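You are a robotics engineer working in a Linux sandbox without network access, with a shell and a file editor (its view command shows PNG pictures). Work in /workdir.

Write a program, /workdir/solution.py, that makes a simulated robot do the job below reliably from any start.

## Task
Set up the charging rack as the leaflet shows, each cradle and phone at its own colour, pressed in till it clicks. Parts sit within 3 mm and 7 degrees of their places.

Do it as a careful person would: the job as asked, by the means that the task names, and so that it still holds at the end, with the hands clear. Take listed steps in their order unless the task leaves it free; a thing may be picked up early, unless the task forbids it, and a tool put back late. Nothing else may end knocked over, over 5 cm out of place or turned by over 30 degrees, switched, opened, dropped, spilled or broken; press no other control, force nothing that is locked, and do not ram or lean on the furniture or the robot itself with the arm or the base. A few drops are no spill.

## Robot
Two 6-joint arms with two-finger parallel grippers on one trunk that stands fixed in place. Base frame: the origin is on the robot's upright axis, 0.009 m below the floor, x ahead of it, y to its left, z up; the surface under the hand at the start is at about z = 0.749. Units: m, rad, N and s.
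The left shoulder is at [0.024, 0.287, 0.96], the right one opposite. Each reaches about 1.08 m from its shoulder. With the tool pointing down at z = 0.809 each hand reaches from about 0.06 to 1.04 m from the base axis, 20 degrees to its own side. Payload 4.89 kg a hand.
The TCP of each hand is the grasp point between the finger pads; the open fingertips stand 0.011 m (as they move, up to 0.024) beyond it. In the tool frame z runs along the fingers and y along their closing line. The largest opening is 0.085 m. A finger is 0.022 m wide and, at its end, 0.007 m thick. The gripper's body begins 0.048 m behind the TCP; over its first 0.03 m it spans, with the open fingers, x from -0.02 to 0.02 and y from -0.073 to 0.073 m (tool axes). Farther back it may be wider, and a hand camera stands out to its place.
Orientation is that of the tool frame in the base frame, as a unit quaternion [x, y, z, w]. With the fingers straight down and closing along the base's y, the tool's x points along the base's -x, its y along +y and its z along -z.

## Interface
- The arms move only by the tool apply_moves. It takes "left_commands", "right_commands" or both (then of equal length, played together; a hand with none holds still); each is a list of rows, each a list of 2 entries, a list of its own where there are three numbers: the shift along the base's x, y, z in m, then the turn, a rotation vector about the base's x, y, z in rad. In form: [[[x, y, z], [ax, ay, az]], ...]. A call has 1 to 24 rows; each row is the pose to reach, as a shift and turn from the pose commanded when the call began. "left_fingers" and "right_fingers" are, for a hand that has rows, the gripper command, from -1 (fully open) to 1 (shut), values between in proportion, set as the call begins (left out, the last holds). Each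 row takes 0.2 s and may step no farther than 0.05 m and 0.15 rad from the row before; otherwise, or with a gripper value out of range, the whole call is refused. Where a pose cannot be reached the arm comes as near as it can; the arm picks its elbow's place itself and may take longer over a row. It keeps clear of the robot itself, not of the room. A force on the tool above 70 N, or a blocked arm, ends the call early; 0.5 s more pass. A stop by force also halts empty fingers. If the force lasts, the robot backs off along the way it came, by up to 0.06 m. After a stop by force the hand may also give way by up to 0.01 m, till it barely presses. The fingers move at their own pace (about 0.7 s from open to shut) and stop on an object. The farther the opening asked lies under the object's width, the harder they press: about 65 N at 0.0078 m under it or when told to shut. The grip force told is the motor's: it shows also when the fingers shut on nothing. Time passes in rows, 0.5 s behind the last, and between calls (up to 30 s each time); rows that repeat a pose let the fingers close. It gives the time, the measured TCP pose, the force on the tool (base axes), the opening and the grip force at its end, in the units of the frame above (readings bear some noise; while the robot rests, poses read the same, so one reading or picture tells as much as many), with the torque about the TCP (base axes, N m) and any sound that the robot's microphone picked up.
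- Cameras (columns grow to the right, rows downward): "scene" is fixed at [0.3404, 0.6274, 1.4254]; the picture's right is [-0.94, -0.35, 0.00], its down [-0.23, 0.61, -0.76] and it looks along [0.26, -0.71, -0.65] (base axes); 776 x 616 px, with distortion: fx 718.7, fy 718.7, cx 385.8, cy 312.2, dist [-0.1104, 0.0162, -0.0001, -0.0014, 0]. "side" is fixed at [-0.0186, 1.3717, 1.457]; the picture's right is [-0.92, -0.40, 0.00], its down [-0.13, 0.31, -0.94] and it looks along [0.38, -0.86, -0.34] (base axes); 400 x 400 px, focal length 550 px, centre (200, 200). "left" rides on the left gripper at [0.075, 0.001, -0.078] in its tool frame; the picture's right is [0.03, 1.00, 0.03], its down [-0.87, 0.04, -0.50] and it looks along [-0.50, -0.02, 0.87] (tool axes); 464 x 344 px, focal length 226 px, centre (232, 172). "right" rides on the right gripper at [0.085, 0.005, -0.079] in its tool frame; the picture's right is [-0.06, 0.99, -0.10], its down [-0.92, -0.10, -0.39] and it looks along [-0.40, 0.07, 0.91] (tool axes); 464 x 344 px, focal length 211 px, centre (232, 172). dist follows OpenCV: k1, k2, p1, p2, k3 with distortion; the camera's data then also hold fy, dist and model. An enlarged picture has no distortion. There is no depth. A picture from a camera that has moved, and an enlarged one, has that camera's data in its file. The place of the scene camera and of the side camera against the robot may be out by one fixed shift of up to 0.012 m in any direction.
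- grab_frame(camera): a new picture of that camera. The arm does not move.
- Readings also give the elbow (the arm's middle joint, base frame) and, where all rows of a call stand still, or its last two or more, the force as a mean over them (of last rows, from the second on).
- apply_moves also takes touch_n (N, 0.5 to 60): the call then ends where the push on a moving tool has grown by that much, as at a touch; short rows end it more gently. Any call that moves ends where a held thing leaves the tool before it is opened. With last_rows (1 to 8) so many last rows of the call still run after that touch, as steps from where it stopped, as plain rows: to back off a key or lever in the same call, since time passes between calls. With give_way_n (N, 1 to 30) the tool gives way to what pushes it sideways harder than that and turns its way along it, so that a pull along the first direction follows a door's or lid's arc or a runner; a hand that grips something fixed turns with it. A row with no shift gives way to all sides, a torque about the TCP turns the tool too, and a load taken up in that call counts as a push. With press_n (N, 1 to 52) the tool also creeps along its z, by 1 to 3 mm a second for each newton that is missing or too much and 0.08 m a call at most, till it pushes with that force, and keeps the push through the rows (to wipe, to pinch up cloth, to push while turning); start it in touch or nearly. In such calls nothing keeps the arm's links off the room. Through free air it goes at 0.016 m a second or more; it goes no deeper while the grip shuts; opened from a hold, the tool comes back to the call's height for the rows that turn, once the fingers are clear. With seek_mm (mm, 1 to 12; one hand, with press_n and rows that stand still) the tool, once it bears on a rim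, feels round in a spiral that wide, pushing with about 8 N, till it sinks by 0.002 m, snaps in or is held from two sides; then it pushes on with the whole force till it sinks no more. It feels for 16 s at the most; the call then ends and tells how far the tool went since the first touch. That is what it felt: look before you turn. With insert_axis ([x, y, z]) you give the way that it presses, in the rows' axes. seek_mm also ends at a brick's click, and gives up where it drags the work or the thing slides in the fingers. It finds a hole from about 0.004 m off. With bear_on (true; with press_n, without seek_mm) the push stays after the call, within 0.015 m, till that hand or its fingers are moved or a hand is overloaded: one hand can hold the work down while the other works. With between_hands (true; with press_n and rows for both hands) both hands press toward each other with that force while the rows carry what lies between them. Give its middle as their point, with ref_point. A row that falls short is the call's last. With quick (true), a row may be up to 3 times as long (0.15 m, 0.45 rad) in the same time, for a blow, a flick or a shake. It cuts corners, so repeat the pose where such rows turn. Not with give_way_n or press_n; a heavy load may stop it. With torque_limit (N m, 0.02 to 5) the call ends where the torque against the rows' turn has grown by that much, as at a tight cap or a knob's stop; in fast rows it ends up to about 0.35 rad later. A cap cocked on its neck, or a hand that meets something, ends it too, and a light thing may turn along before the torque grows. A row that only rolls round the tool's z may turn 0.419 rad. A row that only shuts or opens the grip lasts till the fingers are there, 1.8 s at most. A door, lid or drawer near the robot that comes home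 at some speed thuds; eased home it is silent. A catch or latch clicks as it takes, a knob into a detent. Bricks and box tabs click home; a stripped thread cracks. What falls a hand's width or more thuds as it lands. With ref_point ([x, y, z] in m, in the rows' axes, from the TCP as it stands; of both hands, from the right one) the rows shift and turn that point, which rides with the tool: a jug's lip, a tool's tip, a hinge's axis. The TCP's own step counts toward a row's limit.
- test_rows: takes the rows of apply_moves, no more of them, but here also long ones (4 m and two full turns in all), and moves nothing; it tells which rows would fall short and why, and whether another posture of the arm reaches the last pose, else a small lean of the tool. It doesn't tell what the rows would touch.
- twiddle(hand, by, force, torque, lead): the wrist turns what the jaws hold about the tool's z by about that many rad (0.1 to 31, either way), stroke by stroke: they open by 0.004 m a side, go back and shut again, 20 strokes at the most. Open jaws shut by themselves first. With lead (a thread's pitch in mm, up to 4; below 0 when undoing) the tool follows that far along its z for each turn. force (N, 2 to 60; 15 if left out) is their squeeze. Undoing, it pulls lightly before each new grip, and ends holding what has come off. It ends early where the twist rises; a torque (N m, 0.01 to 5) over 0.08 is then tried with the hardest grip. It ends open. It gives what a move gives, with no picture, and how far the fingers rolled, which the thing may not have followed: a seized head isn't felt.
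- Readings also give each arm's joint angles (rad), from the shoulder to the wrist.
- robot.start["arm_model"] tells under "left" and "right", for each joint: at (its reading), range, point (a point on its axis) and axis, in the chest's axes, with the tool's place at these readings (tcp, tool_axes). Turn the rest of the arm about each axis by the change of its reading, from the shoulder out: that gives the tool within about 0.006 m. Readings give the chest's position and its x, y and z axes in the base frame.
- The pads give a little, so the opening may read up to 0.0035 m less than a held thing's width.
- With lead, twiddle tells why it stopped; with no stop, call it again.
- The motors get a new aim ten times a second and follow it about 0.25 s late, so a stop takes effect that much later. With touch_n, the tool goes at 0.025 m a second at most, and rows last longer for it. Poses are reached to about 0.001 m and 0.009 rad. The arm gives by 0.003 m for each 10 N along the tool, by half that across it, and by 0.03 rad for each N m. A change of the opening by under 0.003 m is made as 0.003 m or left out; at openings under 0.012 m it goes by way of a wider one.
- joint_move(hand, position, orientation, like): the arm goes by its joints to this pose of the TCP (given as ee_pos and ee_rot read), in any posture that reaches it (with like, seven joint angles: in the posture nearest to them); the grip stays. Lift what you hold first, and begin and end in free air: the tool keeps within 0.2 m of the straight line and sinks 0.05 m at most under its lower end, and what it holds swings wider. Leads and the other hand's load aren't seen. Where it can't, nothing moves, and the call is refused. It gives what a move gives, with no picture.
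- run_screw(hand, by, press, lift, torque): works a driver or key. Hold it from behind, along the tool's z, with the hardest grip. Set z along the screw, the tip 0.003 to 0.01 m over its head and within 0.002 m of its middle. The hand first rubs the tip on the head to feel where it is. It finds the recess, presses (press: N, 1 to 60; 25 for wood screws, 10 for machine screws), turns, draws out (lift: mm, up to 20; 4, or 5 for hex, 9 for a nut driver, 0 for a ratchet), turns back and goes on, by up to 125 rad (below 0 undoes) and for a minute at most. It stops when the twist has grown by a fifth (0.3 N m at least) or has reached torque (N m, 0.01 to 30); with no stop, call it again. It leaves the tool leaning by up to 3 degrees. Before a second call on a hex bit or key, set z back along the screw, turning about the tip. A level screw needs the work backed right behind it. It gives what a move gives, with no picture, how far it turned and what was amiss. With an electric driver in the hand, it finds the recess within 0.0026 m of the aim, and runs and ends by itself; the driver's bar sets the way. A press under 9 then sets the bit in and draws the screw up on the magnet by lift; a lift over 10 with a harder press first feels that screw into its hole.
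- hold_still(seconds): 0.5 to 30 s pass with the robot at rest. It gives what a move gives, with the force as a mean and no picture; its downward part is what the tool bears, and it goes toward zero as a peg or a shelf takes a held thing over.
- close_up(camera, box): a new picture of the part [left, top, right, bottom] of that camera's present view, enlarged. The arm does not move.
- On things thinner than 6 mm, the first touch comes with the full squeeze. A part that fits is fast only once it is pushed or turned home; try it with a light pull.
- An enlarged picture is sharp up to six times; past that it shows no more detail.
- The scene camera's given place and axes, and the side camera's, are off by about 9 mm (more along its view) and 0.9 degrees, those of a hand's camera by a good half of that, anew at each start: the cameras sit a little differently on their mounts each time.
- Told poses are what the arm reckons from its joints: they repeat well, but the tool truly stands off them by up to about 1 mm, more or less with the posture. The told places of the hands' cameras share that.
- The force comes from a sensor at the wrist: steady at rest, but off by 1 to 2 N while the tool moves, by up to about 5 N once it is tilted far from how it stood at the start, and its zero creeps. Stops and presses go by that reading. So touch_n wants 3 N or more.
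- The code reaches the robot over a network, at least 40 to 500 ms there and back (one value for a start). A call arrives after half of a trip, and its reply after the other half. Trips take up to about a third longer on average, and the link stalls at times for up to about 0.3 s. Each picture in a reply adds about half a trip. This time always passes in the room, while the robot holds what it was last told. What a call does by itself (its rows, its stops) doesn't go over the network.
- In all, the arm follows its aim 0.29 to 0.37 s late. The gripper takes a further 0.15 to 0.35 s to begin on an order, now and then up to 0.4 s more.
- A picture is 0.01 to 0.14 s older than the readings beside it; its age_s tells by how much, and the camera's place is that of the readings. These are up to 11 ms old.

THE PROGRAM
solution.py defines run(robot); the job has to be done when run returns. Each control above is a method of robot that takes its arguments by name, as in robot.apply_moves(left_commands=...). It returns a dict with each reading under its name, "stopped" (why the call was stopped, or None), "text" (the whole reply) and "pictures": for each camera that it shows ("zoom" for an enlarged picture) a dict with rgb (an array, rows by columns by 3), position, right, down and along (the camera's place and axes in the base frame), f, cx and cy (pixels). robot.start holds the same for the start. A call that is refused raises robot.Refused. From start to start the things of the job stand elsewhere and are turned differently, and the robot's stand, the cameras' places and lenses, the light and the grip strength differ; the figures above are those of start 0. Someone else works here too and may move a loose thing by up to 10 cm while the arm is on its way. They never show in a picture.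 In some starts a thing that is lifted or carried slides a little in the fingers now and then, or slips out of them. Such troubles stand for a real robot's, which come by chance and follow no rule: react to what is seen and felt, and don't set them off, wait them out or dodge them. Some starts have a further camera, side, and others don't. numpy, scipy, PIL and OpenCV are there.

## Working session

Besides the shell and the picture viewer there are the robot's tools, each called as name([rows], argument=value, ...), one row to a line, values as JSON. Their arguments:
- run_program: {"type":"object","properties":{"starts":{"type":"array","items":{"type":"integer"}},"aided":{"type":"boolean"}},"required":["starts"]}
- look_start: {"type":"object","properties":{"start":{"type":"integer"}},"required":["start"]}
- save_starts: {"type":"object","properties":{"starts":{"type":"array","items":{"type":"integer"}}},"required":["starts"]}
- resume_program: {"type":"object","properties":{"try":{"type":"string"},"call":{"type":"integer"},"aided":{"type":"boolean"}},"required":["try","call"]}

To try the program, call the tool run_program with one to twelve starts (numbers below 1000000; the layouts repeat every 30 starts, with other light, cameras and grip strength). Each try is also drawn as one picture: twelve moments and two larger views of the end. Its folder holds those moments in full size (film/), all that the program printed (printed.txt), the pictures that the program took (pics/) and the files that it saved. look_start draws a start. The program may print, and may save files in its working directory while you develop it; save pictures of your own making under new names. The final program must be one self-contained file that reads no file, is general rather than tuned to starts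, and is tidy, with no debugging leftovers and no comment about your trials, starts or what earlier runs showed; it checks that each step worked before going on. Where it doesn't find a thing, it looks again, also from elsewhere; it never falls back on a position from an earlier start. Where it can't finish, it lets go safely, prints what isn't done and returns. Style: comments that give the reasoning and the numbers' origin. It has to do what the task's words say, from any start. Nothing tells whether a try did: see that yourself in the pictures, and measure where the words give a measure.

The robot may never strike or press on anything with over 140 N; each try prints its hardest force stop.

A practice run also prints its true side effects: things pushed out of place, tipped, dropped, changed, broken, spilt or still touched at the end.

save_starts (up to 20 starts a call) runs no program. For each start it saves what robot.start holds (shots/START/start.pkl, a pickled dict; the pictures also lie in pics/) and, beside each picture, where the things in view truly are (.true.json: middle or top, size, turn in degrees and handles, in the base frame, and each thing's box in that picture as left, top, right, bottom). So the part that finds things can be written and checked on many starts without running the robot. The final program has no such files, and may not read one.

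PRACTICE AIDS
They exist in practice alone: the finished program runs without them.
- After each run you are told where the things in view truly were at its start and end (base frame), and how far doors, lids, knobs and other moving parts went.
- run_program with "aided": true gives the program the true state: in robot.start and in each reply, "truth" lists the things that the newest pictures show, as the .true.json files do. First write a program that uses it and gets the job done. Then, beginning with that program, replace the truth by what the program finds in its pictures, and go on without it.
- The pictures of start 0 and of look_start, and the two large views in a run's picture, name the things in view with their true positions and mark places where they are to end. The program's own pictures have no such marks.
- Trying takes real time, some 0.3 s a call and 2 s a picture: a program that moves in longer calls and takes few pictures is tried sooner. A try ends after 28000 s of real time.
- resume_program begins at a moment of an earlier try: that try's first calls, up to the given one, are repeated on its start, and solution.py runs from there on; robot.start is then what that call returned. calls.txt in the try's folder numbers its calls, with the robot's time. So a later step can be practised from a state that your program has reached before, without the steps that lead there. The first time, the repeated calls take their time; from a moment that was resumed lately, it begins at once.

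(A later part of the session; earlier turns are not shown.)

resume_program(try="031_start20", call=117)

```text
start 20: the program ran to its end; ended at 209 s after 0 calls; force stops 1, the hardest at 70 N; side effects: dk cradle pink is still touched; picture: runs/033_start20/film.png
truly, at the start (base frame, m): grey divider middle [0.574, 0.245, 0.774], turned 39.0 degrees; grey divider middle [0.607, 0.261, 0.774], turned -170.0 degrees; grey divider middle [0.653, 0.263, 0.774], turned 132.0 degrees; grey divider middle [0.692, 0.276, 0.774], turned -35.0 degrees; grey divider middle [0.731, 0.268, 0.774], turned 173.0 degrees; grey divider middle [0.773, 0.272, 0.774], turned -14.0 degrees; red cradle middle [0.645, -0.074, 0.757], turned 85.0 degrees; red phone middle [0.637, -0.182, 0.808], turned -62.0 degrees; orange cradle middle [0.649, 0.09, 0.757], turned -73.0 degrees; orange phone middle [0.844, -0.137, 0.808], turned 81.0 degrees; yellow cradle middle [0.669, 0.042, 0.757], turned 115.0 degrees; yellow phone middle [0.691, -0.162, 0.808], turned -170.0 degrees; green cradle middle [0.646, -0.013, 0.757], turned -84.0 degrees; green phone middle [0.793, -0.145, 0.808], turned 49.0 degrees; pink cradle middle [0.597, 0.152, 0.757], turned -69.0 degrees; pink phone middle [0.716, -0.168, 0.808], turned -166.0 degrees
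truly, at the end (base frame, m): grey divider middle [0.574, 0.245, 0.774], turned 39.0 degrees; grey divider middle [0.607, 0.261, 0.774], turned -170.0 degrees; grey divider middle [0.653, 0.263, 0.774], turned 132.0 degrees; grey divider middle [0.692, 0.276, 0.774], turned -35.0 degrees; grey divider middle [0.731, 0.268, 0.774], turned 173.0 degrees; grey divider middle [0.773, 0.272, 0.774], turned -14.0 degrees; red cradle middle [0.645, -0.074, 0.757], turned 85.0 degrees; red phone middle [0.637, -0.182, 0.808], turned -62.0 degrees; orange cradle middle [0.649, 0.09, 0.757], turned -73.0 degrees; orange phone middle [0.844, -0.137, 0.808], turned 81.0 degrees; yellow cradle middle [0.669, 0.042, 0.757], turned 115.0 degrees; yellow phone middle [0.692, -0.162, 0.808], turned -170.0 degrees; green cradle middle [0.646, -0.013, 0.757], turned -84.0 degrees; green phone middle [0.793, -0.145, 0.808], turned 49.0 degrees; pink cradle middle [0.791, -0.018, 0.77], turned -80.0 degrees; pink phone middle [0.716, -0.168, 0.808], turned -166.0 degrees
{'t': 208.7, 'stopped': 'stopped in row 1 (right hand): the force on the tool passed its limit at 70 N (the readings are from after the stop); the commanded pose is now the measured one', 'heard': None, 'right_force': [-0.4, -1.4, 2.6], 'right_ee_pos': [0.7923, -0.017, 0.8051], 'right_width': 0.012}
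```

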